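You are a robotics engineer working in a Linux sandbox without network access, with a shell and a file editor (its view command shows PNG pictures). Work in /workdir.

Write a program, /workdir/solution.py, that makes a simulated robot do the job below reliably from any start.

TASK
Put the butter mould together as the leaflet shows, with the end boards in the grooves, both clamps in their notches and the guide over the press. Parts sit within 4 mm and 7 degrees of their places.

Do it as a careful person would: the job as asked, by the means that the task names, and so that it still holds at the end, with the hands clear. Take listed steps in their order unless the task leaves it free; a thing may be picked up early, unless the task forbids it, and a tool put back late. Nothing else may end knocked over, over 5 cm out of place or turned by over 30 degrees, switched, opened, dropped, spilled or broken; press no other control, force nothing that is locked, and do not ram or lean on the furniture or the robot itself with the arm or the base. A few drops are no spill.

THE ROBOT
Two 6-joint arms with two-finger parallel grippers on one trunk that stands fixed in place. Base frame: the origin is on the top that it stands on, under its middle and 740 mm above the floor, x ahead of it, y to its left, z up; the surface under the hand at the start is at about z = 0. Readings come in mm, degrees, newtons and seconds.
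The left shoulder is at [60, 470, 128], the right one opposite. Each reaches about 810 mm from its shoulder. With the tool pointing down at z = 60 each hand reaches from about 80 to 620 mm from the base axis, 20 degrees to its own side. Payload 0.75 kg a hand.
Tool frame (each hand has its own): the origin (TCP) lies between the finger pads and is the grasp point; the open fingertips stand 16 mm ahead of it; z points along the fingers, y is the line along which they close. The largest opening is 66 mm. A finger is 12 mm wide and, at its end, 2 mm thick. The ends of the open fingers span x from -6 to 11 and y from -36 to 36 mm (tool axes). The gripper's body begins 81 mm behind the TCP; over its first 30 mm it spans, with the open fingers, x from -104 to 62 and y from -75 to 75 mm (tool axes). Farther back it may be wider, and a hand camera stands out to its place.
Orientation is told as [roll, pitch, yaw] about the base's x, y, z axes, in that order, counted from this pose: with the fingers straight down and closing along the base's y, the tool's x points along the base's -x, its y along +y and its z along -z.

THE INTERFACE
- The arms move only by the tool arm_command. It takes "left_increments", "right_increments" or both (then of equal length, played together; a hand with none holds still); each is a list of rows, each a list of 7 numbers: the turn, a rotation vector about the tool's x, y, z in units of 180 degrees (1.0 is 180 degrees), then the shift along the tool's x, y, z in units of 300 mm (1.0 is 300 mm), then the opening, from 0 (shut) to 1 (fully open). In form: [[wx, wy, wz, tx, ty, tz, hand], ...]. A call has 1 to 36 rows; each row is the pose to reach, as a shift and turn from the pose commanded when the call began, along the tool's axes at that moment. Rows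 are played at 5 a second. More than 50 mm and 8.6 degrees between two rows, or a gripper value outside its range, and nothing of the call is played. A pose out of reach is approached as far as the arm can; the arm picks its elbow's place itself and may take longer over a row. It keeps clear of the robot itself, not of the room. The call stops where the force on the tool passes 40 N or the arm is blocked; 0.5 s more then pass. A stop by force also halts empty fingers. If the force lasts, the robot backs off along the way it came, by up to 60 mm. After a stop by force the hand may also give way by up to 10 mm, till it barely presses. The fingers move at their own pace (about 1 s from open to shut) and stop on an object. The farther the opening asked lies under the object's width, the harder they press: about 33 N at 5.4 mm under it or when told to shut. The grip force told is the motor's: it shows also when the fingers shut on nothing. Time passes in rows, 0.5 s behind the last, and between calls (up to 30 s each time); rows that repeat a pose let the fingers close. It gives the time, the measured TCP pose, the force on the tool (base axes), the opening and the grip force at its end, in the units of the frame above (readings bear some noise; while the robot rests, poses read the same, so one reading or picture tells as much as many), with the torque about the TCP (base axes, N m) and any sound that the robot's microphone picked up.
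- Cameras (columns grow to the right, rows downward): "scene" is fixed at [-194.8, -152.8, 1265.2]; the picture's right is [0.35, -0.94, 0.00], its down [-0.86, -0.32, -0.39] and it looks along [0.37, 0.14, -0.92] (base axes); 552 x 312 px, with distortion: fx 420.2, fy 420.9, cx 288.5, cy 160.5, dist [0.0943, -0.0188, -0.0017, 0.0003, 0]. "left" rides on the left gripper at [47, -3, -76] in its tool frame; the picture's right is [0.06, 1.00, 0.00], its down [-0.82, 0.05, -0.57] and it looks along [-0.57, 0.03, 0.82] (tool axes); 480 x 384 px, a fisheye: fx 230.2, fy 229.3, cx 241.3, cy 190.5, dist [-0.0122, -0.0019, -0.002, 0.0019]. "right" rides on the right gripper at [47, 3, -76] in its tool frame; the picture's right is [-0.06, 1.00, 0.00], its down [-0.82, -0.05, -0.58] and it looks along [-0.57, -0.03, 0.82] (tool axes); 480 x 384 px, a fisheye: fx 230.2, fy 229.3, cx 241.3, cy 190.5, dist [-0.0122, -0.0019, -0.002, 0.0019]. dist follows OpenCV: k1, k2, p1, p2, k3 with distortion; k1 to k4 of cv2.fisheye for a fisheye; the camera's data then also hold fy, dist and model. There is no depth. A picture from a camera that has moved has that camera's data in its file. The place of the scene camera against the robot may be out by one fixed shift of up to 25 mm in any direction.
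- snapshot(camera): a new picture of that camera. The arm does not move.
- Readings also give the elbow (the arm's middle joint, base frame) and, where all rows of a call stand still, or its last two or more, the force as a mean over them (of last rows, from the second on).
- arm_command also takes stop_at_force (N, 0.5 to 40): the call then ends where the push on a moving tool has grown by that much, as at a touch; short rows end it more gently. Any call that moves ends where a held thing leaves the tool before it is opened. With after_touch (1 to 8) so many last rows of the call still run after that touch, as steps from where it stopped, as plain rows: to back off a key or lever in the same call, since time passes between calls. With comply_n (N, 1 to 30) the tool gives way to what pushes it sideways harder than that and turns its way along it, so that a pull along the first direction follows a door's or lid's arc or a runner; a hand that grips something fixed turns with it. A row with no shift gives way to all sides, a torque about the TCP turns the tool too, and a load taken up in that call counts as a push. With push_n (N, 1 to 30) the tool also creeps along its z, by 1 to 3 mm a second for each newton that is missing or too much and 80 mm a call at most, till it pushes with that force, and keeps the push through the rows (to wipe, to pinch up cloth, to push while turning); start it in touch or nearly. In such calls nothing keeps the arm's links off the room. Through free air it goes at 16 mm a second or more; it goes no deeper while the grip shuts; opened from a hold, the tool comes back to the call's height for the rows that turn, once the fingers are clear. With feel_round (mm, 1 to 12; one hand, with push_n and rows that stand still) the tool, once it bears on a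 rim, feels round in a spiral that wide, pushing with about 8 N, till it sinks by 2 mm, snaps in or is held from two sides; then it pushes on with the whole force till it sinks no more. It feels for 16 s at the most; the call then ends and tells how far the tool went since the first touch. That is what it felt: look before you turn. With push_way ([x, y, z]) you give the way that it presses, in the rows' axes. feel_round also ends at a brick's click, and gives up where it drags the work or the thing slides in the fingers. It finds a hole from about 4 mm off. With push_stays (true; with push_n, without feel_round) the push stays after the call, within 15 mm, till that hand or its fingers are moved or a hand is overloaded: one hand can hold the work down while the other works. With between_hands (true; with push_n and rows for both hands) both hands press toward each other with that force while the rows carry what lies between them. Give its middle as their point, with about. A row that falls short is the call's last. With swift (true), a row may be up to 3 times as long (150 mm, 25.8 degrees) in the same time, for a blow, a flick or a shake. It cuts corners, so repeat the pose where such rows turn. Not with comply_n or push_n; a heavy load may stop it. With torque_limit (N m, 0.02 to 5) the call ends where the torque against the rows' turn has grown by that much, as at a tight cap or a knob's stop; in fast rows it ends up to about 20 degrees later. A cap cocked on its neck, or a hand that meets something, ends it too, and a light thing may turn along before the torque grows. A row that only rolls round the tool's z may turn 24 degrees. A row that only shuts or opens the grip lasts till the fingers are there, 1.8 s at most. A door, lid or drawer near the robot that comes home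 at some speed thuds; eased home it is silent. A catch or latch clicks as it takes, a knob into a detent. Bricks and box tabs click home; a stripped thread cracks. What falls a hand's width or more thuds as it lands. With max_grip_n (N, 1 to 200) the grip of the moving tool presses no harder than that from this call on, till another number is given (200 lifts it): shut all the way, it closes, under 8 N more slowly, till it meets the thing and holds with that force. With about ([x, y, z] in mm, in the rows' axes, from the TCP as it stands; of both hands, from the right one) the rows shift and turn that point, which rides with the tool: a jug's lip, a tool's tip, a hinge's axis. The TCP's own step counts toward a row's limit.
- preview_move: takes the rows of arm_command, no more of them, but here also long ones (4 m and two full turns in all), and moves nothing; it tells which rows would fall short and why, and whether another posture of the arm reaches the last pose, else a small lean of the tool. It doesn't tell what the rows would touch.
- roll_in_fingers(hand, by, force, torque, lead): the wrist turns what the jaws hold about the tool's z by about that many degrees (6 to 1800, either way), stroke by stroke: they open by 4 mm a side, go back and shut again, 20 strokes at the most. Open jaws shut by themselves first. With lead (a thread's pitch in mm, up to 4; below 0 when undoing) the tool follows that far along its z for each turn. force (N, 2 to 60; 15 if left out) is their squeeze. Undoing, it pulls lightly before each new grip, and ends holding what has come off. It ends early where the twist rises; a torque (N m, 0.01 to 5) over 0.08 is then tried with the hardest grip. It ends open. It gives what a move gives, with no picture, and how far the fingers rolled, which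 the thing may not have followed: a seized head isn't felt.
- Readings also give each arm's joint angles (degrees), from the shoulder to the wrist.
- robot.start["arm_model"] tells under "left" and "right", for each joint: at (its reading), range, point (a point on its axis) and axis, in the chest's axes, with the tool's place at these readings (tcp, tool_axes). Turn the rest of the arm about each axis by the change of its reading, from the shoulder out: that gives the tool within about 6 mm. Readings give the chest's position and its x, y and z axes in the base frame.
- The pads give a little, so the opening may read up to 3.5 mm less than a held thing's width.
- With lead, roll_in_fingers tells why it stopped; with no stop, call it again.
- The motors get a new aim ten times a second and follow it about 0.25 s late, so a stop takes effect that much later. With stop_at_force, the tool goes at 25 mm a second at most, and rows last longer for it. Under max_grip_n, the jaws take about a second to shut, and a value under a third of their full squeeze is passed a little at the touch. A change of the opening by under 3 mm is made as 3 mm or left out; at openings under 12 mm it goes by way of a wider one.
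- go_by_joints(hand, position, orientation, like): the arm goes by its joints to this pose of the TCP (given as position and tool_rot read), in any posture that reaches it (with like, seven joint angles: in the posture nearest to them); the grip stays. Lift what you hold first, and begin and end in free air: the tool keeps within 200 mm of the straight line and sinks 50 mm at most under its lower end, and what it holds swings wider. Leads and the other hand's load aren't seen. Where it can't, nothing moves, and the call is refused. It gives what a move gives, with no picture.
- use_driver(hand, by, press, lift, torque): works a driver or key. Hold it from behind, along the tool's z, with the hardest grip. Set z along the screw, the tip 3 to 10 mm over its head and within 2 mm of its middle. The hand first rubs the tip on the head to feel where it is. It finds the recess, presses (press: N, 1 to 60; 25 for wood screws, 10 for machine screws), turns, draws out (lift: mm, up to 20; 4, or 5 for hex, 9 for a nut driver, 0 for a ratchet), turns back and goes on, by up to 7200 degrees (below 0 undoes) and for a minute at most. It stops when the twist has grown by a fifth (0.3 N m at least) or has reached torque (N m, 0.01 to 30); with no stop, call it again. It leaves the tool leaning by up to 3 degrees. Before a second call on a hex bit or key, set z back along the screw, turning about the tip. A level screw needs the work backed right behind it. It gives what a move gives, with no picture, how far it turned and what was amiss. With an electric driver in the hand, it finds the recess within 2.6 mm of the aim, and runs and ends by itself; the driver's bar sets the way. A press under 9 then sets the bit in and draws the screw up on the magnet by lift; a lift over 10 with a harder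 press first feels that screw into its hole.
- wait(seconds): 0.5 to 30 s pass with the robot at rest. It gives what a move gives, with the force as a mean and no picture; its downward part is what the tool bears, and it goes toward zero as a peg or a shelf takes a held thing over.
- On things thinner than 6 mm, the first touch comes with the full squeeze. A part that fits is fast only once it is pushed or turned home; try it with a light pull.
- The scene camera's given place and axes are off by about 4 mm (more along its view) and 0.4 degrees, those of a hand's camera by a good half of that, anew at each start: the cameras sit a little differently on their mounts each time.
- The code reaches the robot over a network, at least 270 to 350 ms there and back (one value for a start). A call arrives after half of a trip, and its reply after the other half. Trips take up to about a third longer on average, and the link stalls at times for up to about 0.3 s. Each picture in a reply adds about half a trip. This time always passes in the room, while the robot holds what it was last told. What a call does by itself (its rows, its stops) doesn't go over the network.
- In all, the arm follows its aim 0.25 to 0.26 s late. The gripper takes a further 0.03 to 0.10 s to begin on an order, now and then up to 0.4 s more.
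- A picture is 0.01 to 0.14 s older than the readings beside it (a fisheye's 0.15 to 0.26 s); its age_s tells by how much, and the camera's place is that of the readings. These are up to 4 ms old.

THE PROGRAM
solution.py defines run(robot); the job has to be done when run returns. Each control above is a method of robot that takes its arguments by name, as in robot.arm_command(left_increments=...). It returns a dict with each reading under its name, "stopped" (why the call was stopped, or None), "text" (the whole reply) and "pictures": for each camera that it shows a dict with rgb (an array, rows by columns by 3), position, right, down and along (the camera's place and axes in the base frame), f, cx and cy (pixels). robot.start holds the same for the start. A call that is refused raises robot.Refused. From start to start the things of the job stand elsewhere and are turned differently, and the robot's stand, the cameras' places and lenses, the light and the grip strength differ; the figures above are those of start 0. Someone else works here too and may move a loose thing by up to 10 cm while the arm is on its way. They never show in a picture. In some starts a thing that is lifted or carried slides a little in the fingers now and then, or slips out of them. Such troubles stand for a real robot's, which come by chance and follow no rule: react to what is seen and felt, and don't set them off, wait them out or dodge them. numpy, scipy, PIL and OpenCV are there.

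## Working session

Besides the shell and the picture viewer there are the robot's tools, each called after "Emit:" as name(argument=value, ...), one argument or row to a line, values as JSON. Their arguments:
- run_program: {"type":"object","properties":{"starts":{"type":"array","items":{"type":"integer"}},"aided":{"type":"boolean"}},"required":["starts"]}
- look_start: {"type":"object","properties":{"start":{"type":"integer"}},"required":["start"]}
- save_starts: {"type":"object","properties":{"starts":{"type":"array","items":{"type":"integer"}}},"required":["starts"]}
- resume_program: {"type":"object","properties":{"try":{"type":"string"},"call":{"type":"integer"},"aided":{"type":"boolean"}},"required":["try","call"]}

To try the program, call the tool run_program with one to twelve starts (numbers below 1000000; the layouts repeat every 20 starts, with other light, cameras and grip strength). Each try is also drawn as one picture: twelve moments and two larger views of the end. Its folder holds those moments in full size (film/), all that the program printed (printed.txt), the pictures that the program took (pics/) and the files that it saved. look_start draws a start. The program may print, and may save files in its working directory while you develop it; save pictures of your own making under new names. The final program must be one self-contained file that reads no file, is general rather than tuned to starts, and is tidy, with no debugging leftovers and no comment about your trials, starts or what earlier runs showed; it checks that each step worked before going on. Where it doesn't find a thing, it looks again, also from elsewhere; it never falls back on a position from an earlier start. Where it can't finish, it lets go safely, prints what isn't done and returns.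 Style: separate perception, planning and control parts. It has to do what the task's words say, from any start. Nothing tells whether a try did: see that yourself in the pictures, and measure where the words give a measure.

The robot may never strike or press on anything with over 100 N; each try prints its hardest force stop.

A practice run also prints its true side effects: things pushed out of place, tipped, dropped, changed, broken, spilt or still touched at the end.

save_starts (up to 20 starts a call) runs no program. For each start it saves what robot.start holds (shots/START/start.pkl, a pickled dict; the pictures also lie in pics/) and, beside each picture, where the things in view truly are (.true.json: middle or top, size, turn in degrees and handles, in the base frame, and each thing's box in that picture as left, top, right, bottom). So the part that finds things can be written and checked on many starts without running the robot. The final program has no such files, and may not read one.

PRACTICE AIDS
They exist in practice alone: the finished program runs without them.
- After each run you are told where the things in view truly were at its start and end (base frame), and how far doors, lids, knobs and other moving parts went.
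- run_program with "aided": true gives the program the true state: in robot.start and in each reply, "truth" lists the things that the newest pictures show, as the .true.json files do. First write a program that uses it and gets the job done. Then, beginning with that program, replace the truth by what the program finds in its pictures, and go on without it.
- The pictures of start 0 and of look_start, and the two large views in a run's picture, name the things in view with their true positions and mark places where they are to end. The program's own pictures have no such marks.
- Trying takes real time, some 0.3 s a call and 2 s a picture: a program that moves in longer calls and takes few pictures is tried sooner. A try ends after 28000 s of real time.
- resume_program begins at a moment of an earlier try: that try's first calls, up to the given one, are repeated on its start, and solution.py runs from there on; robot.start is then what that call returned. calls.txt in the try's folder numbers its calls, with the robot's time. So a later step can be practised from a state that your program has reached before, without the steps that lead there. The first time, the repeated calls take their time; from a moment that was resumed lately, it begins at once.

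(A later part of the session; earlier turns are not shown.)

```bash
cd /workdir; cat src/p5_eyes.py
```

```text
# ======================================================================================
# Perception: finding the things by their colours and keeping track of them
# ======================================================================================

def ways_to_sit(kind):
    """Poses of a part in its seat's frame: first the right one, then riding on a rim, or leaning in its slot."""
    span, level, rim = {"side": (90, 0, 9), "clamp": (SLOT_Y, CLAMP_LEG, 8), "guide": (SLOT_Y + 7, 0, 12)}.get(kind, (50, 0, 10))
    ways = [np.eye(4), shift(z=rim)]
    if kind in ("side", "clamp", "guide"):
        ways += [shift(z=level + rim / 2) @ turn("y", math.degrees(end * rim / span / 2)) @ shift(z=-level) for end in (-1, 1)]
    if kind == "side":
        ways += [shift(z=6.0) @ turn("x", angle) @ shift(z=-4.5) for angle in (-17, 17)]
    return ways


class Stain:
    """Where a picture shows the colour of a kind of thing, though the known bodies would show another."""

    WOODS = [MATERIALS.index(material) for material in ("wood", "pale", "dark")]

    def __init__(self, camera, bodies, kind):
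        self.camera, self.bodies, self.step = camera, bodies, 2 if camera.fisheye else 1
        seen = tones(camera.rgb[::self.step, ::self.step])
        self.rays = camera.rays(self.step * np.indices(seen.shape[:2])[::-1].reshape(2, -1).T)
        self.depth, _, self.expected = cast(bodies, camera.frame[:3, 3], self.rays)
        self.usable = camera.usable[::self.step, ::self.step] > 0
        self.own = MATERIALS.index("felt") if kind == "mat" else SHAPES[kind].material[0]
        seen, known = seen.reshape(-1, 3), self.usable.ravel() & (self.expected != UNKNOWN)
        if known.any():
            errors = (seen - PALETTE[self.expected])[known]
            seen = seen - np.median(errors[errors[:, 0] >= np.median(errors[:, 0])], axis=0)
        self.evidence, self.most = self._evidence(seen), self._evidence(np.tile(PALETTE[self.own], (len(seen), 1)))
        self.image = cv2.resize(self.evidence, camera.usable.shape[::-1], interpolation=cv2.INTER_LINEAR)

    @staticmethod
    def _misfit(seen, material):
        """How unlike a material the tones are, allowing for shade."""
        error, vivid = seen - PALETTE[material], np.abs(PALETTE[material] - PALETTE[MATERIALS.index("table")])
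        shade = np.clip(error[:, :1], -0.7, 0.0) * np.where(np.asarray(material)[..., None] < MATERIALS.index("felt"), Outline.SHADOW, (1, 0, 0))
        allowed = [0.3, 0.03, 0.045] + [0.0, 0.25, 0.25] * vivid + 0.15 * np.abs(shade)
        return np.minimum((((error - shade) / allowed) ** 2).sum(1) + (shade[:, 0] / 0.7) ** 2, 10.0)

    def _evidence(self, seen):
        """For every pixel: how much likelier it shows the thing than what is expected there, from -1 to 1."""
        rivals = [self._misfit(seen, self.expected)] + [self._misfit(seen, wood) + 3.0 for wood in self.WOODS if wood != self.own]
        least = -1.0 if self.own in self.WOODS else -0.15       # much of the mat's felt is covered
        evidence = np.clip((np.min(rivals, axis=0) - self._misfit(seen, self.own)) / 4, least, 1).reshape(self.usable.shape)
        return cv2.GaussianBlur((evidence * self.usable).astype(np.float32), (0, 0), 0.8)

    def explained(self, body):
        """How much of the colour a body there would explain; and as a share, less what shows round the body."""
        depth = cast([body], self.camera.frame[:3, 3], self.rays)[0]
        own = (depth < cast([], self.camera.frame[:3, 3], self.rays)[0]).reshape(self.usable.shape)
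        wide, near = (cv2.dilate(own.astype(np.uint8), np.ones((size, size), np.uint8)) for size in (9, 5))
        front = (depth < self.depth).reshape(own.shape) & own
        amount, most = float(self.evidence[front].sum()), max(self.most[front].sum(), 0.4 * own.sum(), 1.0)
        ring = np.maximum(self.evidence[(wide > near) & self.usable], 0.0)
        return amount, amount / most - ring.sum() / max(len(ring), 1)


def likely_places(stain, kind, area):
    """For each way a thing may rest, the few frames in an area at which most of its colour shows."""
    shape, camera = SHAPES[kind], stain.camera
    step = 12.0 if kind == "mat" else 6.0
    spots = np.stack(np.meshgrid(*(np.arange(low, high + step, step) for low, high in area.T), [0.0]), -1)[:, :, 0]
    spots[..., 2] = cv2.medianBlur(np.rint(heights_under(stain.bodies, spots)).astype(np.uint8), 9)
    spots = spots.reshape(-1, 3)
    for mat in (body for body in stain.bodies if body.kind == "mat"):
        near = cv2.dilate(stain.image, np.ones((31, 31) if camera.fisheye else (9, 9), np.uint8))
        near = camera.sample(camera.project(spots + (0, 0, 12))[None], near)[0] > 0.3
        spots = spots[near & (apply(inverse(mat.frame), spots)[:, 0] < LEAFLET_X)]
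    skin = shape.skin[np.random.default_rng(0).permutation(len(shape.skin))[:400 if kind == "mat" else 70]]
    size, sights, places = shape.high - shape.low, unit(spots - camera.frame[:3, 3]), []
    for number, rest in enumerate(resting_poses(kind) if len(spots) else ()):
        period = 180 if kind != "side" and abs(rest[2, 2]) > 0.99 else 360
        yaws = np.arange(-24, 25, 3) if kind == "mat" else np.arange(0, period, 10)
        turned = [turn("z", yaw) @ rest for yaw in yaws]
        shares = np.array([camera.sample(camera.project(spots[:, None] + apply(frame, skin)), stain.image).mean(1)
                           for frame in turned])
        areas = np.array([np.abs(sights @ frame[:3, :3]) @ (size.prod() / size) for frame in turned])
        scores = shares * (shares > 0.1) * areas ** (1.0 if kind == "mat" else 0.5)
        for _ in range(3 if number else 4):
            way, spot = np.unravel_index(scores.argmax(), scores.shape)
            if scores[way, spot] > 0:
                places.append(pose(spots[spot]) @ turned[way])
            apart = np.linalg.norm(spots - spots[spot], axis=1)
            scores *= np.where(apart < 50, 0.8, 1.0) * ~np.outer(np.abs(wrap(yaws - yaws[way], period)) < 25, apart < 20)
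    return places


def ways_to_rest(bodies, kind, frame):
    """A frame itself, unless the thing would be deep in another; and lowered and tilted onto what lies under it."""
    shape = SHAPES[kind]
    points, middle = apply(frame, shape.skin), apply(frame, shape.middle)
    slopes = np.column_stack([np.ones(len(points)), (points - middle)[:, :2]])
    room = points[:, 2] - heights_under(bodies, points)
    rise, along_x, along_y = linprog((1, 0, 0), -slopes, room, bounds=[(None, None), (-0.6, 0.6), (-0.6, 0.6)]).x
    settled = nudged(frame, np.array([0, 0, rise, math.atan(along_y), -math.atan(along_x), 0]), middle)
    if max(distance(frame, settled)) < 3.0:
        return [frame]
    return [frame, settled] if np.mean(room < -4.0) < 0.25 else [settled]


def find_lens(camera, told_lens):
    """A hand camera's true pose in the tool's frame, from where the open fingers show in its picture."""
    camera.frame, fingers = told_lens, Body("fingers", np.eye(4))
    for roots in finger_points(FULL_OPENING, FINGER.skin[np.abs(FINGER.skin[:, 2] + 44) < 8]):
        camera.hide(roots, 12)
    fit = Fit(camera, told_lens[:3, 3], [fingers], block_diag(spread(2.2, 0.15), spread(0.02, 0.005)), [fingers])
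    return camera.frame if fit.quality("fingers") > 0.5 else told_lens


@dataclass(frozen=True)
class Sighting:
    """A place where a thing might be."""

    merit: float
    share: float                                   # of its edge points that were found
    cover: float                                   # how well its colour shows there
    frame: np.ndarray
    belief: tuple                                  # what would then be believed


class Eyes:
    """Takes pictures and keeps the belief in step with them."""

    MATCHED = 0.55                                 # the share of edge points that confirms a place
    SURE = 0.8                                     # with this share no other place is looked for
    PRESENT = 0.4                                  # with less a thing isn't there
    FOUND = 0.27                                   # the least product of this share and the cover of its colour
    SURPRISE = 2.5                                 # the merit by which a less likely story has to be better
    ENOUGH = 25                                    # so many edge points must show to judge by

    def __init__(self, robot, belief):
        self.robot, self.belief = robot, belief
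        self.firm = set()                          # things confirmed by a hand's camera
        self.seated = {}                           # for each filled seat: the part in it
        self.match = {}                            # for each thing: the share of its edges in the last fit
        self.stood = {}                            # for a thing that went missing: where it last was upright
        self.mistaken = []                         # (name, middle) of sightings that a near look didn't bear out
        self.last_told = {}                        # for each hand: its pose at the last picture

    def group(self, name):
        """The things that move with this one."""
        if name == "mat":
            return [name] + [body.name for body in self.belief.others(name, *(held for held, _ in self.belief.held.values()))]
        mould = ["base", *self.seated.values()]
        return mould if name in mould else [name]

    def snapshot(self, name):
        return Camera(name, self.robot.snapshot(camera=name)["pictures"][name])

    def scene_picture(self, joints):
        """A new picture of the scene camera, without what the arms cover at these readings."""
        camera = self.snapshot("scene")
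        self.belief.aim(camera)
        for side in SIDES:
            for points in arm_hulls(side, joints[side]):
                if apply(inverse(camera.frame), points)[:, 2].min() > 0:
                    camera.hide(points, 2)
        return camera

    def hand_picture(self, side, told_tool, opening):
        """A new picture of a hand at rest with these readings."""
        camera = self.snapshot(side)
        camera.told = told_tool
        self.prepare(camera, opening)
        self.belief.aim(camera)
        return camera

    def prepare(self, camera, opening):
        """Leave out the hand's own fingers, and allow for the way it has come since its last picture."""
        mount = self.belief.mounts[camera.name]
        camera.frame, camera.jaws = mount.lens, (mount.lens, opening)
        for corners, _ in FINGER_PIECES:
            lines = np.linspace(corners[:, None], corners[None], 7).reshape(-1, 3)
            for points in finger_points(opening, lines):
                camera.hide(points, 4)
        mm, degrees = distance(self.last_told.get(camera.name, camera.told), camera.told)
        self.belief.fade(camera.name, 0.93 * math.exp(-mm / 150 - degrees / 60))
        self.last_told[camera.name] = camera.told

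    def find_mat(self, camera):
        """Search a picture for the mat, with the boards in its racks."""
        belief, saved = self.belief, self.belief.save()

        def attempt(frame):
            belief.put("mat", frame, spread(0.1, 0.02))
            for kind, racks in (("side", SIDE_RACKS), ("end", END_RACKS)):
                for number, rack in enumerate(racks, 1):
                    belief.put(f"{kind} {number}", frame @ rack, spread((1.0, 0.4, 0.2), (0.2, 0.05, 0.3)))
            belief.loosen(list(belief.bodies), spread((16.0, 16.0, 0.1), (0.02, 0.02, 2.0)))
            fit = belief.observe(camera, list(belief.bodies))
            sighting = Sighting(fit.quality(*belief.bodies), fit.quality("mat"), 1.0, belief["mat"].frame, belief.save())
            belief.restore(saved)
            belief.aim(camera)
            return sighting

        belief.aim(camera)
        sightings = [attempt(frame) for frame in likely_places(Stain(camera, [], "mat"), "mat", MAT_AREA)]
        for count in (2, 2, 1):
            sightings = [attempt(each.frame) for each in sorted(sightings, key=lambda each: -each.merit)[:count]]
        if not sightings or sightings[0].share < self.PRESENT:
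            return False
        belief.restore(sightings[0].belief)
        self.firm = set(belief.bodies)
        return True

    def take_stock(self, camera):
        """See in a picture of the scene whether the mat has been shifted, and which loose parts have left their places."""
        self._follow(camera, self.group("mat"), [self.doubt_at_rest("mat", mm, mm / 4) for mm in (0.1, 8.0, 35.0)], self.PRESENT)
        for body in self.belief.others("mat", *self.group("base")):
            if not self._follow(camera, [body.name], [self.doubt_at_rest(body.name, 1.5, 1.5)], self.PRESENT).get(body.name, True):
                if self.match[body.name] < self.PRESENT:
                    self.lose(body.name)

    def find(self, camera, name, around=None, radius=130.0):
        """Search a picture for a thing, everywhere or round a point. If it isn't found nothing changes."""
        belief, kind, group = self.belief, kind_of(name), self.group(name)
        belief.aim(camera)
        saved, others = belief.save(), belief.others(*group)
        riders = {part: inverse(belief[name].frame) @ belief[part].frame for part in group[1:]}
        area = WORK_AREA if around is None else np.clip(around[:2] + [[-radius], [radius]], *WORK_AREA)
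        stain = Stain(camera, others, kind)

        def attempt(frame):
            belief.put(name, frame, spread(0.2, 0.1))
            for part, place in riders.items():
                belief.attach(part, frame @ place, name, spread(0.5, 0.3))
            belief.loosen(group, self.doubt_at_rest(name, 5.0, 6.0))
            fit = belief.observe(camera, group)
            share = fit.quality(*group) * (sum(fit.shown.values()) >= 3 * self.ENOUGH)
            amount, cover = stain.explained(belief[name])
            usual = np.interp(lean(belief[name].frame), (10, 30, 130, 140), (1.0, 0.78, 0.78, 0.62))
            sighting = Sighting(usual * share ** 2 * amount, share, cover, belief[name].frame, belief.save())
            belief.restore(saved)
            belief.aim(camera)
            return sighting

        frames = [way for frame in likely_places(stain, kind, area) for way in ways_to_rest(others, kind, frame)]
        sightings = [attempt(frame) for frame in frames + ([belief[name].frame] if name in belief.bodies else [])]
        sightings += [attempt(each.frame) for each in sorted(sightings, key=lambda each: -each.merit)[:3] if each.share < 0.9]
        mistaken = [middle for other, middle in self.mistaken if other == name and not camera.fisheye]
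        sightings = [each for each in sightings if each.share > self.MATCHED and each.share * each.cover > self.FOUND
                     and all(np.linalg.norm(apply(each.frame, SHAPES[kind].middle) - middle) > 25 for middle in mistaken)]
        if not sightings:
            return False
        best = max(sightings, key=lambda each: each.merit)
        self.match[name] = best.share
        self._note_standing(name)
        belief.restore(best.belief)
        belief.loosen(group, self.doubt_at_rest(name, 2.0, 2.0))
        self.firm -= set(group)
        if len(group) == 1:
            self._choose_symmetry(belief[name], saved[0].get(name))
        return True

    def make_sure(self, camera, name, verdict):
        """Whether a thing is where a near picture has just been searched for it; unless it fits well, try other poses."""
        sure = self.SURE + 0.15 * (name in self.stood)
        if verdict.get(name) and (self.match.get(name, 0.0) > sure or len(self.group(name)) > 1):
            return True
        return self.find(camera, name, self.belief[name].middle, 45.0) or bool(verdict.get(name))

    def _note_standing(self, name):
        if name in self.belief.bodies and lean(self.belief[name].frame) < 30:
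            self.stood[name] = self.belief[name].middle

    def _choose_symmetry(self, body, before):
        """Of the frames in which a part looks the same, keep the one nearest to its earlier frame.

        An end board even looks the same both ways up; when it falls over, its foot stays nearer to where it stood.
        """
        if body.kind == "end" and body.name in self.stood:
            if body.frame[:3, 2] @ (unit((body.middle - self.stood[body.name]) * (1, 1, 0)) + (0, 0, 1)) < 0:
                body.frame = body.frame @ pose(body.shape.middle) @ turn("y", 180) @ pose(-body.shape.middle)
        if before is not None:
            body.frame = min((body.frame @ half for half in half_turns(body.kind)), key=lambda frame: distance(before, frame)[1])

    def doubt_at_rest(self, name, mm, degrees):
        """A thing that stands or lies flat on a level surface can only slide and turn; otherwise it may also lean."""
        body = self.belief[name]
        if len(self.group(name)) == 1:
            points = apply(body.frame, body.shape.skin)
            feet = points[points[:, 2] < points[:, 2].min() + 8.0][::2]
            floor = heights_under(self.belief.others(name), feet[:, None] + [(-6, -6, 0), (-6, 6, 0), (6, -6, 0), (6, 6, 0)])
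            if np.ptp(floor) > 2.0 or abs(wrap(lean(body.frame), 90)) > 3.0 or abs(feet[:, 2].min() - floor.mean()) > 4.0:
                return spread((mm, mm, 0.5 * mm), (0.7 * degrees, 0.7 * degrees, degrees))
        return spread((mm, mm, 0.06 * mm), (0.03 * degrees, 0.03 * degrees, degrees))

    def track(self, camera, wanted=None):
        """Update the belief from a hand's picture, above all about a wanted thing and about what is held.

        Returns, for each thing that should show well in it, whether it is where it is believed to be.
        """
        belief = self.belief
        belief.aim(camera)
        held = belief.held.get(camera.name, [None])[0]
        for body in belief.others("mat", *self.seated.values()):
            belief.loosen(self.group(body.name), spread((0.1, 0.1, 0.02), (0.01, 0.01, 0.06)))
        self._confine(0.85)
        shown = {body.name: Outline(camera, body, belief.others(), 60).count for body in belief.others(held)}
        names = [name for name in shown if shown[name] >= 6]
        target = [name for name in self.group(wanted) if name in names]
        verdict = self._anchor(camera, [name for name in names if name in self.firm and name not in target])
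        if held:
            verdict.update(self._follow(camera, [held], self._slides(camera, held)))
        if target:
            moves = [self.doubt_at_rest(self.group(wanted)[0], mm, 0.7 * mm) for mm in (0.3, 3.0, 10.0)]
            verdict.update(self._follow(camera, target, moves))
        for name in names:
            if name not in self.firm and name not in target and shown[name] >= 40:
                verdict.update(self._follow(camera, [name], [self.doubt_at_rest(name, 1.5, 1.5)]))
        belief.aim(camera)
        return verdict

    def shows_mould(self, verdict):
        """Whether what track() has told agrees with the believed place of the mould."""
        return np.mean([verdict[name] for name in self.group("base") if name in verdict] or [1.0]) > 0.3

    def _slides(self, camera, name):
        """How a held thing may have moved in the fingers: hardly, by a slide, or by a turn about their tips."""
        tool = camera.frame @ inverse(self.belief.mounts[camera.name].lens)
        roll = 2.0 if kind_of(name) in ("press", "guide") else 0.1
        link = lever(self.belief[name].middle - apply(tool, (3.0, 0.0, FINGERTIP - 6.0)))
        return [link @ spread(mm, degrees, tool) @ link.T for mm, degrees in (
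            ((0.3, 0.05, 0.3), (roll / 4, 0.3, 0.05)), ((3.5, 0.2, 5.0), (roll, 4.0, roll)), ((2.0, 0.2, 2.0), (roll, 10.0, roll)))]

    def _judge(self, fit, names):
        return {name: fit.quality(name) > self.MATCHED for name in names if fit.shown[name] >= self.ENOUGH}

    def _anchor(self, camera, names):
        """Fix the camera by the things that are known well, leaving out those that don't match."""
        belief, saved = self.belief, self.belief.save()
        if not names:
            return {}
        fit = belief.observe(camera, names)
        verdict = self._judge(fit, names)
        if all(verdict.values()):
            return verdict
        best = (0.0, saved)
        good = [name for name in names if verdict.get(name, True)]
        for subset, widened in ((good, False), (names, True), (["mat"], True)):
            belief.restore(saved)
            if widened:
                belief.unsettle(camera.name, spread(6.0, 2.5))
            if subset and set(subset) <= set(names):
                fit = belief.observe(camera, subset)
                if fit.quality(*subset) > self.MATCHED and fit.merit - self.SURPRISE * widened > best[0]:
                    best = (fit.merit - self.SURPRISE * widened, belief.save())
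                    verdict.update(self._judge(fit, subset))
        belief.restore(best[1])
        return verdict

    def _follow(self, camera, names, moves, least=MATCHED):
        """Fit things that may have moved together, under each allowance for that, and keep the best fit."""
        belief, saved, fits = self.belief, self.belief.save(), []
        for rank, move in enumerate(moves):
            if rank < 2 or max(fit.quality(*names) for _, fit, _ in fits) < self.SURE:
                belief.loosen(self.group(names[0]), move)
                fit = belief.observe(camera, names)
                fits.append((fit.merit - self.SURPRISE * rank, fit, belief.save()))
                belief.restore(saved)
        _, fit, fitted = max(fits, key=lambda each: each[0])
        self.match[names[0]] = fit.quality(*names)
        if sum(fit.shown.values()) < self.ENOUGH:
            return {}
        if fit.quality(*names) < least:
            return {name: False for name in names}
        belief.restore(fitted)
        if camera.fisheye and sum(fit.shown.values()) > 2 * self.ENOUGH:
            self.firm.update(names)
        return {names[0]: True, **self._judge(fit, names)}

    def examine(self, camera, seat):
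        """Try in a picture each way in which the part of a seat may sit.

        Returns the merit of each, and the best share of edges found; None if the part doesn't show.
        """
        belief, saved, fits = self.belief, self.belief.save(), []
        name, place = self.seated[seat], self.belief["base"].frame @ SEATS[seat]
        belief.loosen(self.group("base"), self.doubt_at_rest("base", 0.5, 0.3))
        loosened = belief.save()
        for number, way in enumerate(ways_to_sit(kind_of(seat))):
            belief.attach(name, place @ way, "base", spread((1.2, 1.2, 0.8), (2.5, 0.8, 1.0), place) if number else 2 * self._play(name, place))
            fits.append(belief.observe(camera, [name]))
            belief.restore(loosened)
        belief.restore(saved)
        belief.aim(camera)
        if fits[0].shown[name] < self.ENOUGH:
            return None
        return np.array([fit.merit for fit in fits]), max(fit.quality(name) for fit in fits)

    # ---- what the hands do to the things

    def grab(self, side, name, tool, hold):
        """The fingers have shut on a thing, drawing it to their middle."""
        belief = self.belief
        grip = inverse(tool) @ belief[name].frame
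        belief.held[side] = (name, inverse(belief.mounts[side].lens) @ shift(y=-(grip @ hold)[1, 3]) @ grip)
        roll = 1.5 if kind_of(name) in ("press", "guide") else 0.4
        belief.put(name, belief[name].frame, spread((1.0, 0.8, 1.0), (roll, 1.0, 0.8), tool))
        self.mistaken = []

    def release(self, side, tool):
        """The fingers have let go of their thing, which stays about where it was."""
        belief = self.belief
        name, grip = belief.held.pop(side)
        belief.put(name, tool @ belief.mounts[side].lens @ grip, spread(2.0, 2.0))
        self.firm.discard(name)

    def lose(self, name):
        """A thing has slipped out of the fingers or left its seat, and may be anywhere."""
        self.belief.held = {side: held for side, held in self.belief.held.items() if held[0] != name}
        self.firm.discard(name)
        self._note_standing(name)
        del self.belief.bodies[name]

    def seat(self, name, seat, frame):
        """A part has gone into its seat, and from now on moves with the mould."""
        self.belief.attach(name, frame, "base", self._play(name, frame))
        self.seated[seat] = name
        self.firm.add(name)

    def disturb(self):
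        """Allow that a touch has shifted the mould, and the parts within their play."""
        self.belief.loosen(self.group("base"), spread((1.0, 1.0, 0.05), (0.03, 0.03, 0.6)))
        self._confine(0.6)

    @staticmethod
    def _play(name, frame):
        """How far a part can move in its seat."""
        return spread((0.4, 0.45, 0.25), (0.6, 0.2, 0.35), frame) * (2.5 if kind_of(name) in ("press", "guide") else 1.0)

    def _confine(self, kept):
        """Seated parts move within their play: keep only a share of what was seen of them."""
        for seat, name in self.seated.items():
            place = self.belief["base"].frame @ SEATS[seat]
            if place[:3, 0] @ self.belief[name].frame[:3, 0] < 0:
                place = place @ turn("z", 180)
            self.belief.attach(name, place, "base", self._play(name, place), kept)
```

```bash
cd /workdir; cat src/p6_arm.py src/p7_plan.py
```

```text
# ======================================================================================
# Control: moving a soft arm
# ======================================================================================

class Trouble(Exception):
    """A step didn't work out; what is said tells why."""


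def read_pose(reply, side):
    rotation = Rotation.from_euler("xyz", reply[side + "_tool_rot"], degrees=True).as_matrix()
    return pose(reply[side + "_position"], rotation) @ DOWN


class Arm:
    """Moves one arm to true poses.

    A joint stops short of its command by its friction, so the command leads in the way the joint is
    going. What is still missing after a move through free air is added to the next commands.
    """

    FRICTION = np.array([0.18, 0.75, 0.2, 0.1, 0.15, 0.18])
    SMALLEST = np.array([0.07, 0.3, 0.12, 0.12, 0.12, 0.12])

    def __init__(self, robot, side, mount):
        self.robot, self.side, self.mount = robot, side, mount
        self.opening, self.lead, self.sag = FULL_OPENING, np.zeros(6), np.zeros(6)
        self._read(robot.start)
        self.command = tool_pose(side, self.joints)

    @property
    def tool(self):
        return self.mount.tool(self.joints)

    def _read(self, reply):
        self.told, self.width = read_pose(reply, self.side), reply[self.side + "_grip_width"]
        self.joints, self.load = joint_angles(self.side, self.told), reply[self.side + "_wrist_force"][2]

    def _play(self, poses):
        """Command the poses, one a row. If the robot ends the call early, its command is where it stands."""
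        for first in range(0, len(poses), 36):
            steps = [inverse(self.command) @ each for each in poses[first:first + 36]]
            rows = [[*Rotation.from_matrix(step[:3, :3]).as_rotvec() / np.pi, *step[:3, 3] / 300,
                     self.opening / FULL_OPENING] for step in steps]
            try:
                reply = self.robot.arm_command(**{self.side + "_increments": np.array(rows).tolist()})
            except self.robot.Refused as refusal:
                raise Trouble(f"the {self.side} arm refused to move: {refusal}") from refusal
            self._read(reply)
            self.command = poses[first:first + 36][-1]
            if reply["stopped"] or "out of reach" in reply["text"]:
                self.command, self.lead = tool_pose(self.side, self.joints - self.sag), np.zeros(6)
                raise Trouble(f"the {self.side} arm was stopped: {reply['stopped'] or 'out of reach'}")

    def follow(self, path, touching=False):
        """Pass through joint positions, a row for each."""
        poses, previous = [], self.joints
        moving = np.abs(np.array(path) - self.joints).max(0) > self.SMALLEST
        for joints in path:
            change = np.where(moving, joints - previous, 0.0)
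            self.lead = np.clip(self.lead + change / 0.08, -1.0, 1.0)
            last, goal = poses[-1] if poses else self.command, tool_pose(self.side, joints + self.lead * self.FRICTION - self.sag)
            mm, degrees = distance(last, goal)
            poses += between(last, goal, int(max(mm / 48, degrees / 8.3)) + 1)
            previous = joints
        far = np.abs(path[-1] - self.joints).max() > 3.0
        self._play(poses + 2 * poses[-1:])
        if not touching or self.tool[2, 3] < self.mount.tool(path[-1])[2, 3] - 1.0:
            self.sag = np.clip(self.sag + (0.8 if far else 0.5) * (self.joints - path[-1]), -3.0, 3.0)

    def line(self, start, goal, step):
        """Joint positions along a straight way between two tool poses."""
        mm, degrees = distance(start, goal)
        return [self.mount.joints(each) for each in between(start, goal, int(max(mm / step, 5 * degrees / step)) + 1)]

    def move(self, goal, step=8.0, touching=False):
        """Go straight to a tool pose, at so many mm a row."""
        path = self.line(self.tool, goal, step)
        if min(map(slack, path)) < min(-4.0, slack(self.joints) - 0.5):
            raise Trouble(f"the {self.side} arm can't reach there")
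        self.follow(path, touching)

    def raised(self, tool, height):
        """The tool pose that much higher, drawn in toward the shoulder as far as the arm needs."""
        inward = unit((shoulder(self.side) - tool[:3, 3]) * (1, 1, 0))
        for way in range(0, 200, 4):
            higher = pose(way * inward + (0, 0, height)) @ tool
            joints = self.mount.joints(higher)
            if joints[2] > 26 and joints[4] < 121:
                break
        return higher

    def travel(self, goal, cruise, step=40.0):
        """Go to a tool pose by way of a height: up, across by the joints, and down."""
        ends = []
        for tool in (self.tool, goal):
            rise = max(cruise - tool[2, 3], 0.0)
            ends.append([self.mount.joints(self.raised(tool, rise * k / 6) if k and rise else tool) for k in range(7)])
        corners = np.array([self.joints] + ends[0][1:] + ends[1][::-1])
        speeds = np.array([9.0, 9.0, 9.0, 6.0, 6.0, 5.2])
        length = np.concatenate([[0.0], np.cumsum(np.linalg.norm(np.diff(corners, axis=0) * speeds, axis=1) + 1e-6)])
        count = int(length[-1] / step) + 3
        pace = np.minimum(np.minimum(np.arange(count) + 1.0, count - np.arange(count)), 3.0)
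        way = np.cumsum(pace) / pace.sum() * length[-1]
        self.follow(list(np.array([np.interp(way, length, column) for column in corners.T]).T))

    def relax(self):
        """Stop pressing on whatever the tool touches."""
        self.lead = np.zeros(6)
        goal = tool_pose(self.side, self.joints - self.sag)
        self._play(between(self.command, goal, int(distance(self.command, goal)[0] / 10) + 1))

    def set_opening(self, opening):
        """Open or shut the fingers, and wait till they are there."""
        rows = 2 + int(abs(opening - self.width) / 13)
        self.opening = opening
        self._play([self.command] * rows)


# ======================================================================================
# Planning: where the parts belong, how to take them, and where the base should stand
# ======================================================================================

@dataclass(frozen=True)
class Handling:
    """How a kind of part is pinched and put in."""

    width: float                                   # between the fingers
    tips: float                                    # height of the fingertips in the part's frame
    angles: tuple                                  # turns about z of the closing line, from the y axis
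    gates: tuple                                   # heights over its seat at which it has to fit into something
    play: tuple                                    # how exactly it has to arrive there, along and across
    last: float = 2.5                              # the height from which it slides home by its own weight
    release: float = 11.0                          # by so much the fingers open to let it go
    offsets: tuple = (0.0,)                        # places of the pinch along the part
    edge: tuple = ()                               # a lower edge that goes through the last gate first,
    tilt: float = 0.0                              # with the part tilted by so much


HANDLING = {"side": Handling(14.0, 42.0, (0, 180), (9.0,), (1.4, 0.9), release=24.0, edge=(90, 0, 0), tilt=3.5),
            "end": Handling(10.0, 36.0, (0, 180), (65.0,), (1.0, 0.7), 11.0, 20.0, (0.0, -7.0, 7.0, -13.0, 13.0)),
            "clamp": Handling(14.0, 29.0, (0, 180), (28.0, 8.0), (1.2, 0.9), 1.0, edge=(0, 7, CLAMP_LEG), tilt=15.0),
            "press": Handling(28.0, 76.0, tuple(range(0, 360, 15)), (65.0,), (0.9, 0.9), release=16.0),
            "guide": Handling(48.0, 15.0, tuple(a + b for a in (0, 180) for b in range(-45, 46, 15)), (35.0, 12.0), (1.0, 1.0))}

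# Pinches for a part that has fallen over: the point between the fingers, the axis they close along, the width there.
# A side is too high for the fingers, so it is taken by the lug between a notch and its end.
ODD_PINCHES = {"side": [((x, 0, z), 0, 5.5) for x in (-87.25, 87.25) for z in (70, 72, 74, 76, 78)],
               "end": [((x, 0, 33), 2, 65.0) for x in (-27, -20, -13, 13, 20, 27)]
               + [((x, 0, z), 1, 10.0) for x in (-27, 27) for z in (14, 24)],
               "clamp": [((x, 0, 29), axis, width) for x in (-36, -28, 28, 36) for axis, width in ((1, 14.0), (2, 18.0))],
               "press": [((0, 0, 45), axis, 19.0) for axis in (0, 1)]
               + [((x, y, 6), 2, 12.0) for x in (-44, 0, 44) for y in (-24, 0, 24) if x or y],
               "guide": [((x, 0, 20), axis, width) for x in (-37, 37) for axis, width in ((1, 22.0), (2, 16.0))]}
HOVER = 18.0                                       # the height over a gate from which the seat is looked at
LIFT = 32.0                                        # the height at which a taken part is looked at


def seat_frame(belief, seat, seated):
    """Where a part belongs, going by where the parts that take it truly stand."""
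    base, frame = belief["base"].frame, SEATS[seat]
    if kind_of(seat) == "side":
        return base @ shift(y=0.2 * np.sign(frame[1, 3])) @ frame

    def top(other, x=0.0):
        body = belief[seated[other]]
        return apply(inverse(base) @ body.frame, (x, 0, body.shape.high[2]))

    near, far = top("side -y", frame[0, 3]), top("side +y", -frame[0, 3])
    middle, yaw = (near + far) / 2, math.degrees(math.atan2(near[0] - far[0], far[1] - near[1]))
    if seat == "press":
        middle[0], yaw = (top("end -x")[0] + top("end +x")[0]) / 2, yaw / 2
    if seat == "guide":
        knob = top("press")
        middle, yaw = np.clip(middle * (0, 1, 0), knob - 0.9, knob + 0.9), 0.0
    return base @ shift(middle[0], middle[1], frame[2, 3]) @ turn("z", yaw) @ pose(rotation=frame[:3, :3])


def pinch(tips, angle, tilt):
    """The tool's pose with its fingertips at a point, turned about z and tilted about the closing line."""
    return pose(tips) @ turn("z", angle) @ turn("y", tilt) @ DOWN @ shift(z=-FINGERTIP)


def aslant(tool):
    """The shift that raises a tool by 1 mm and keeps between its fingers what is there."""
    closing = tool[:3, 1]
    return (np.array([0.0, 0.0, 1.0]) - closing[2] * closing) / (1.0 - closing[2] ** 2)


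def pole_clearance(points):
    return (np.hypot(points[:, 0], points[:, 1]) - np.where(points[:, 2] < 85, 50, 32)).min()


def leaflet_clearance(belief, points):
    """The leaflet leans back behind the mat, and behind every part that lies there."""
    mat = inverse(belief["mat"].frame)
    foot = max(LEAFLET_X - 18.0, *(apply(mat, body.middle)[0] + 45.0 for body in belief.others()))
    return (foot + 0.6 * points[:, 2] - apply(mat, points)[:, 0]).min()


def clearance(belief, points, *ignored):
    """The least distance of points from the things, the table, the robot's pole and the leaflet."""
    gaps = [body.shape.gap(apply(inverse(body.frame), points)) for body in belief.others(*ignored)]
    return min(gaps + [points[:, 2].min(), pole_clearance(points), leaflet_clearance(belief, points)])


def rack_clearance(belief, points):
    return RACKS.gap(apply(inverse(belief["mat"].frame), points * (1, 1, 0) + (0, 0, MAT_TOP + 6)))


def hand_clearance(belief, tool, opening, *ignored):
    """The room round the fingers; the palm has to keep farther off."""
    fingers = clearance(belief, apply(tool, np.vstack(finger_points(opening))), *ignored)
    return min(fingers, clearance(belief, apply(tool, PALM.skin)) - 8.0)


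def hands_apart(giving, taking):
    """The room between two hands on the same part, while the taking one comes in."""
    points = np.vstack([*finger_points(taking.opening), PALM.skin])
    points = np.vstack([apply(inverse(giving.hold) @ taking.hold @ shift(z=-back), points) for back in (0, 12, 30)])
    fingers = min(FINGER.gap(points * (1, side, 1) - (0, giving.width / 2, 0)) for side in (1, -1))
    return min(fingers, PALM.gap(points) - 8.0)


def strain(arm, tools):
    """What it costs an arm to take these poses; infinite if it can't."""
    joints = [arm.mount.joints(tool) for tool in tools]
    least = min(map(slack, joints))
    return np.inf if least < 4.0 else 40.0 / (least - 2.0) + 0.01 * max(abs(q[5]) for q in joints)


@dataclass(frozen=True)
class Grasp:
    arm: Arm
    hold: np.ndarray                               # the tool's pose in the part's frame
    width: float
    opening: float


@dataclass(frozen=True)
class Plan:
    """How a part is lifted; and, if it is to be put in, by which grasp, in which seat and which way round."""

    lifting: Grasp
    putting: Grasp = None
    seat: str = None
    half: np.ndarray = None
    offer: np.ndarray = None                       # the part's frame when it is handed over
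    goal: np.ndarray = None                        # for the base: its new frame


def fitting_opening(belief, name, hold, width):
    """The widest opening with which the fingers can come down round a part; None if there is none."""
    body, openings = belief[name], [min(width + room, FULL_OPENING) for room in (40, 24, 16, 11)]
    tools = [pose(up * aslant(body.frame @ hold)) @ body.frame @ hold for up in (0, 14, 28)]

    def room(tool, opening):
        own = body.shape.gap(apply(inverse(body.frame) @ tool, np.vstack(finger_points(opening))))
        return min(hand_clearance(belief, tool, opening, name), own + 0.5)

    gaps = [min(room(tool, opening) for tool in tools) for opening in openings]
    best = int(np.argmax(np.minimum(gaps, 5.0)))
    return openings[best] if gaps[best] > 0.4 else None


def holds(kind):
    """The pinches of a standing part, each with what it costs."""
    handling = HANDLING[kind]
    for angle, tilt, offset in itertools.product(handling.angles, range(-42, 43, 6), handling.offsets):
        hold = pinch((offset, 0, handling.tips + 4 * abs(math.sin(math.radians(tilt)))), angle, tilt)
        cost = (tilt / 12) ** 2 + abs(wrap(angle, 180)) / 45 + abs(offset) / 12
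        if kind == "end":                          # its lean shows only if the camera sees its narrow face
            cost += max(0.0, SHAPES[kind].high[0] + 20 - abs(apply(hold, LENS)[0])) / 4
        yield hold, cost


def odd_holds(body):
    """The pinches of a part in any pose that come from above, each with its width and what it costs."""
    for (point, axis, width), sign, angle in itertools.product(ODD_PINCHES[body.kind], (1, -1), np.radians(range(0, 360, 15))):
        closing, first, second = np.roll(np.eye(3), -axis, 0)
        fingers = math.cos(angle) * first + math.sin(angle) * second
        site = pose(point, np.column_stack([np.cross(sign * closing, fingers), sign * closing, fingers]))
        slant = lean(body.frame @ site @ DOWN)
        for depth in (6.0, 4.0, 2.0) if slant < 52 else ():
            hold = site @ shift(z=depth - FINGERTIP)
            if body.shape.gap(apply(hold, np.vstack(finger_points(width + 3.0)))) > 0.3:
                cost = (slant / 20) ** 2 - depth / 2
                if body.kind == "side":            # as much of the lug as possible should be between the fingers
                    cost += apply(hold, (3.75, 0, FINGERTIP - 4))[2] / 2
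                if width > 60:                     # the finger that comes down last should meet the bevelled foot
                    cost += abs(point[0]) / 7 - sign
                yield hold, width, cost


def lifting_strain(arm, body, hold):
    tool = body.frame @ hold
    if lean(tool @ DOWN) > 56:
        return np.inf
    return strain(arm, [tool, pose((LIFT + 15) * aslant(tool)) @ tool]) / 2


def placings(arm, kind, hold, goals):
    """How an arm could bring a part that it holds so to the goals: (cost, seat, half turn, tool's pose there)."""
    for (seat, frame), half in itertools.product(goals.items(), half_turns(kind)):
        cost = strain(arm, [frame @ shift(z=up) @ half @ hold for up in (0, HANDLING[kind].gates[0] + HOVER)])
        if cost < np.inf:
            yield cost, seat, half, frame @ half @ hold


def cheapest(options, count=None):
    """The options that are possible, without their costs, the cheapest first."""
    return [option[1:] for option in sorted(options, key=lambda option: option[0])[:count] if option[0] < np.inf]


def plan_direct(belief, arms, name, goals):
    """The easiest way for one hand to take a part and put it at one of the goals; None if there is none."""
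    body, handling, options = belief[name], HANDLING[kind_of(name)], []
    for arm, (hold, cost) in itertools.product(arms, holds(body.kind)):
        cost += lifting_strain(arm, body, hold)
        if cost < np.inf:
            options += [(cost + more, arm, hold, *rest) for more, *rest in placings(arm, body.kind, hold, goals)]
    for arm, hold, seat, half, tool in cheapest(options, 150):
        if hand_clearance(belief, tool, handling.width + handling.release, name) > 0.0:
            opening = fitting_opening(belief, name, hold, handling.width)
            if opening:
                grasp = Grasp(arm, hold, handling.width, opening)
                return Plan(grasp, grasp, seat, half)
    return None


def liftings(belief, arms, name, pinches):
    """The grasps with which a part can be lifted, the easiest first. The pinches are (hold, width, cost)."""
    options = [(cost + lifting_strain(arm, belief[name], hold), arm, hold, width)
               for (hold, width, cost), arm in itertools.product(pinches, arms)]
    for arm, hold, width in cheapest(options, 250):
        opening = fitting_opening(belief, name, hold, width)
        if opening:
            yield Grasp(arm, hold, width, opening)


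def plan_lifting(belief, arms, name):
    """The easiest way to lift a part; None if there is none."""
    kind = kind_of(name)
    for pinches in (((hold, HANDLING[kind].width, cost) for hold, cost in holds(kind)), odd_holds(belief[name])):
        for grasp in liftings(belief, arms, name, pinches):
            return Plan(grasp)
    return None


def crosswise(first, second):
    """Whether two holds point ways that let the two hands meet."""
    return -0.6 < first[:3, 2] @ second[:3, 2] < 0.45


def plan_offer(giving, taking):
    """The best frame for a part while one hand takes it from the other, each leaning to its own side; or None."""
    if not crosswise(giving.hold, taking.hold) or hands_apart(giving, taking) < 4.0:
        return None
    first, second = giving.hold[:3, 2], taking.hold[:3, 2]
    across, up = unit(first - second) * SIDES[giving.arm.side], -unit(first + second)
    centred = inverse(pose((giving.hold + taking.hold)[:3, 3] / 2, np.column_stack([np.cross(across, up), across, up])))
    offers = [shift(x, 0, 225) @ turn("z", yaw) @ turn("y", pitch) @ centred
              for x in (280, 340) for yaw in (0, -25, 25) for pitch in (0, -20)]
    costs = [sum(strain(grasp.arm, [offer @ grasp.hold @ shift(z=-back) for back in (0, 70)]) for grasp in (giving, taking))
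             for offer in offers]
    return offers[int(np.argmin(costs))] if min(costs) < 14.0 else None


def plan_handover(belief, arms, name, goals):
    """How one hand lifts a fallen part and the other takes it over to put it in; None if there is no way."""
    kind, handling, takers = kind_of(name), HANDLING[kind_of(name)], {}
    for arm in arms:
        options = [(cost + more, hold, *rest) for hold, cost in holds(kind) for more, *rest in placings(arm, kind, hold, goals)]
        takers[arm] = [(Grasp(arm, hold, handling.width, min(handling.width + 28.0, FULL_OPENING)), seat, half)
                       for hold, seat, half, tool in cheapest(options, 160)
                       if hand_clearance(belief, tool, handling.width + handling.release, name) > 0.0]
    givers = [arm for arm in arms if any(takers[other] for other in arms if other is not arm)]
    pinches = [each for each in odd_holds(belief[name])
               if any(crosswise(each[0], taker[0].hold) for arm in arms for taker in takers[arm])]
    for giving in itertools.islice(liftings(belief, givers, name, pinches), 40):
        for taking, seat, half in (taker for arm in arms if arm is not giving.arm for taker in takers[arm]):
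            offer = plan_offer(giving, taking)
            if offer is not None:
                return Plan(giving, taking, seat, half, offer)
    return None


def plan_straightening(arms, upright):
    """The easiest pinch of a side that should stand in this frame."""
    options = [(cost + strain(arm, [shift(z=up) @ upright @ hold for up in (0, 55)]), arm, hold)
               for arm, (hold, cost) in itertools.product(arms, holds("side"))]
    _, arm, hold = min(options, key=lambda option: option[0])
    return Grasp(arm, hold, HANDLING["side"].width, FULL_OPENING)


def free_place(belief, arm, name, hold, keep_clear=()):
    """The nearest roomy place on the mat where an arm can set down what it holds; None if there is none."""
    body, mat = belief[name], belief["mat"].frame
    rests = [rest @ half for rest in resting_poses(body.kind) for half in half_turns(body.kind)]
    rest = min(rests, key=lambda rest: lean(rest @ hold @ DOWN) + lean(rest) / 3)
    taken = [Body("base", frame) for frame in (belief["base"].frame, *keep_clear)]
    places = [mat @ shift(x, y, MAT_TOP) @ turn("z", yaw) @ rest
              for x in range(-130, 131, 20) for y in range(-250, 251, 20) for yaw in range(0, 360, 30)]
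    places.sort(key=lambda frame: np.dot(distance(body.frame, frame), (1.0, 0.6)))
    for margin, frame in itertools.product((30.0, 20.0, 10.0), places):
        if (np.abs(apply(inverse(mat) @ frame, body.shape.corners)[:, :2]) > MAT_HALF - 5).any():
            continue
        points = apply(frame, body.shape.skin) * (1, 1, 0) + (0, 0, MAT_TOP + 8)
        if (min(other.shape.gap(apply(inverse(other.frame), points), 60.0) for other in taken) >= 1.5 * margin
                and min(clearance(belief, points + (0, 0, 12), name, "mat"), rack_clearance(belief, points)) >= margin
                and strain(arm, [shift(z=up) @ frame @ hold for up in (0, 50)]) < 6.0
                and hand_clearance(belief, frame @ hold, arm.width + 24, name, "mat") >= margin / 2):
            return frame
    return None


def workable(belief, arms, base, seats, tilts):
    """Whether the base would stand firm there, with every seat in reach of the arm on its parts' side."""
    loads = apply(inverse(belief["mat"].frame) @ base, [(x, y, 0) for x in (-68, 68) for y in (-44, 44)])
    if (np.abs(loads[:, :2]) > MAT_HALF).any():
        return False

    def suits(arm, handling, tool):
        return (arm.mount.joints(shift(z=handling.gates[0] + HOVER) @ tool)[2] > 31 and slack(arm.mount.joints(tool)) > 6
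                and pole_clearance(apply(tool, PALM.corners)) > 38)

    for seat in seats:
        handling, arm = HANDLING[kind_of(seat)], arms["left" if kind_of(seat) in ("side", "press") else "right"]
        angles = (0, 180) if len(handling.angles) == 2 else (0, -45, 45, 180, 135, 225)
        if not any(suits(arm, handling, base @ SEATS[seat] @ pinch((0, 0, handling.tips), angle, tilt))
                   for angle in angles for tilt in tilts):
            return False
    return True


def plan_base_move(belief, arms, ignored=()):
    """The nearest workable place that the base can be moved to by its rim, and how; None if there is none."""
    start = belief["base"].frame
    level = shift(start[0, 3], start[1, 3], MAT_TOP) @ turn("z", heading(start))
    moves = itertools.product(range(-144, 145, 12), range(-144, 145, 12), range(-90, 91, 10))
    moves = sorted(moves, key=lambda move: math.hypot(move[0], move[1], 1.2 * move[2]))
    skin = SHAPES["base"].skin
    skin = skin[(np.abs(skin[:, :2]) > (104, 64)).any(1) & (skin[:, 2] > 8)]

    def room(frame):
        points = apply(frame, skin)
        return min(clearance(belief, points, "base", "mat", *ignored), rack_clearance(belief, points))

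    for tilts, margin in (((0, -10, 10), 14.0), ((0, -20, 20), 6.0), ((0, -20, 20, -32, 32), 3.0)):
        for x, y, yaw in moves:
            goal = shift(x, y) @ level @ turn("z", yaw)
            if not (workable(belief, arms, shift(x=-6) @ goal, (), tilts) and workable(belief, arms, goal, SEATS, tilts)):
                continue
            if room(goal) < margin or min(map(room, between(level, goal, 8))) < min(4.0, room(level) - 0.5):
                continue
            grasp = rim_grasp(belief, arms, [start] + between(level, goal, 3), ignored)
            if grasp:
                return Plan(grasp, goal=goal)
    return None


def rim_grasp(belief, arms, frames, ignored):
    """The easiest pinch of the base's rim, one finger in a slot, that can follow it through the frames."""
    options = []
    for arm, y, x, angle, tilt in itertools.product(arms.values(), (-59, 59), (0, -30, 30), (0, 180), (0, -12, 12)):
        hold = pinch((x, y, SLOT_FLOOR + 2.0 + abs(tilt) / 12), angle, tilt)
        tools = [frame @ hold for frame in frames]
        rolls = [arm.mount.joints(tool)[5] for tool in tools]
        if np.ptp(rolls) < 150:
            cost = strain(arm, tools + [shift(z=50) @ tools[0], shift(z=50) @ tools[-1]])
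            options.append((cost + (tilt / 8) ** 2 + abs(x) / 20 + tools[0][0, 3] / 20, arm, hold, tools))
    for arm, hold, tools in cheapest(options):
        if all(hand_clearance(belief, tool, 30.0, "base", "mat", *ignored) > 6.0 for tool in tools):
            return Grasp(arm, hold, 18.0, 30.0)
    return None


def plan_clearing(belief, arms):
    """A loose part that keeps the base from a workable place, with the frames that the base would pass."""
    loose = [name for name in belief.bodies if kind_of(name) in ("clamp", "press", "guide")]
    plan = plan_base_move(belief, arms, loose)
    if plan is None or not loose:
        return None
    way = between(belief["base"].frame, plan.goal, 4)
    return min(loose, key=lambda name: min(SHAPES["base"].gap(apply(inverse(frame) @ belief[name].frame,
                                                                     belief[name].shape.skin)) for frame in way)), way


def viewpoint(arms, spot, range_):
    """An arm and a tool pose from which the hand's camera looks at a spot; None if there is none."""
    options = []
    for arm, tilt, yaw in itertools.product(arms, range(0, -41, -10), (0, -30, 30)):
        away = spot - shoulder(arm.side)
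        tool = pinch((0, 0, 0), math.degrees(math.atan2(away[1], away[0])) + yaw, tilt)
        tool = pose(spot - apply(tool, LENS + range_ * np.array([-0.2, 0.0, 1.0]))) @ tool
        if tool[2, 3] > 140:
            options.append((strain(arm, [tool]) + (tilt / 20) ** 2 + abs(yaw) / 30 + np.linalg.norm(away) / 100, arm, tool))
    return next(iter(cheapest(options)), None)
```

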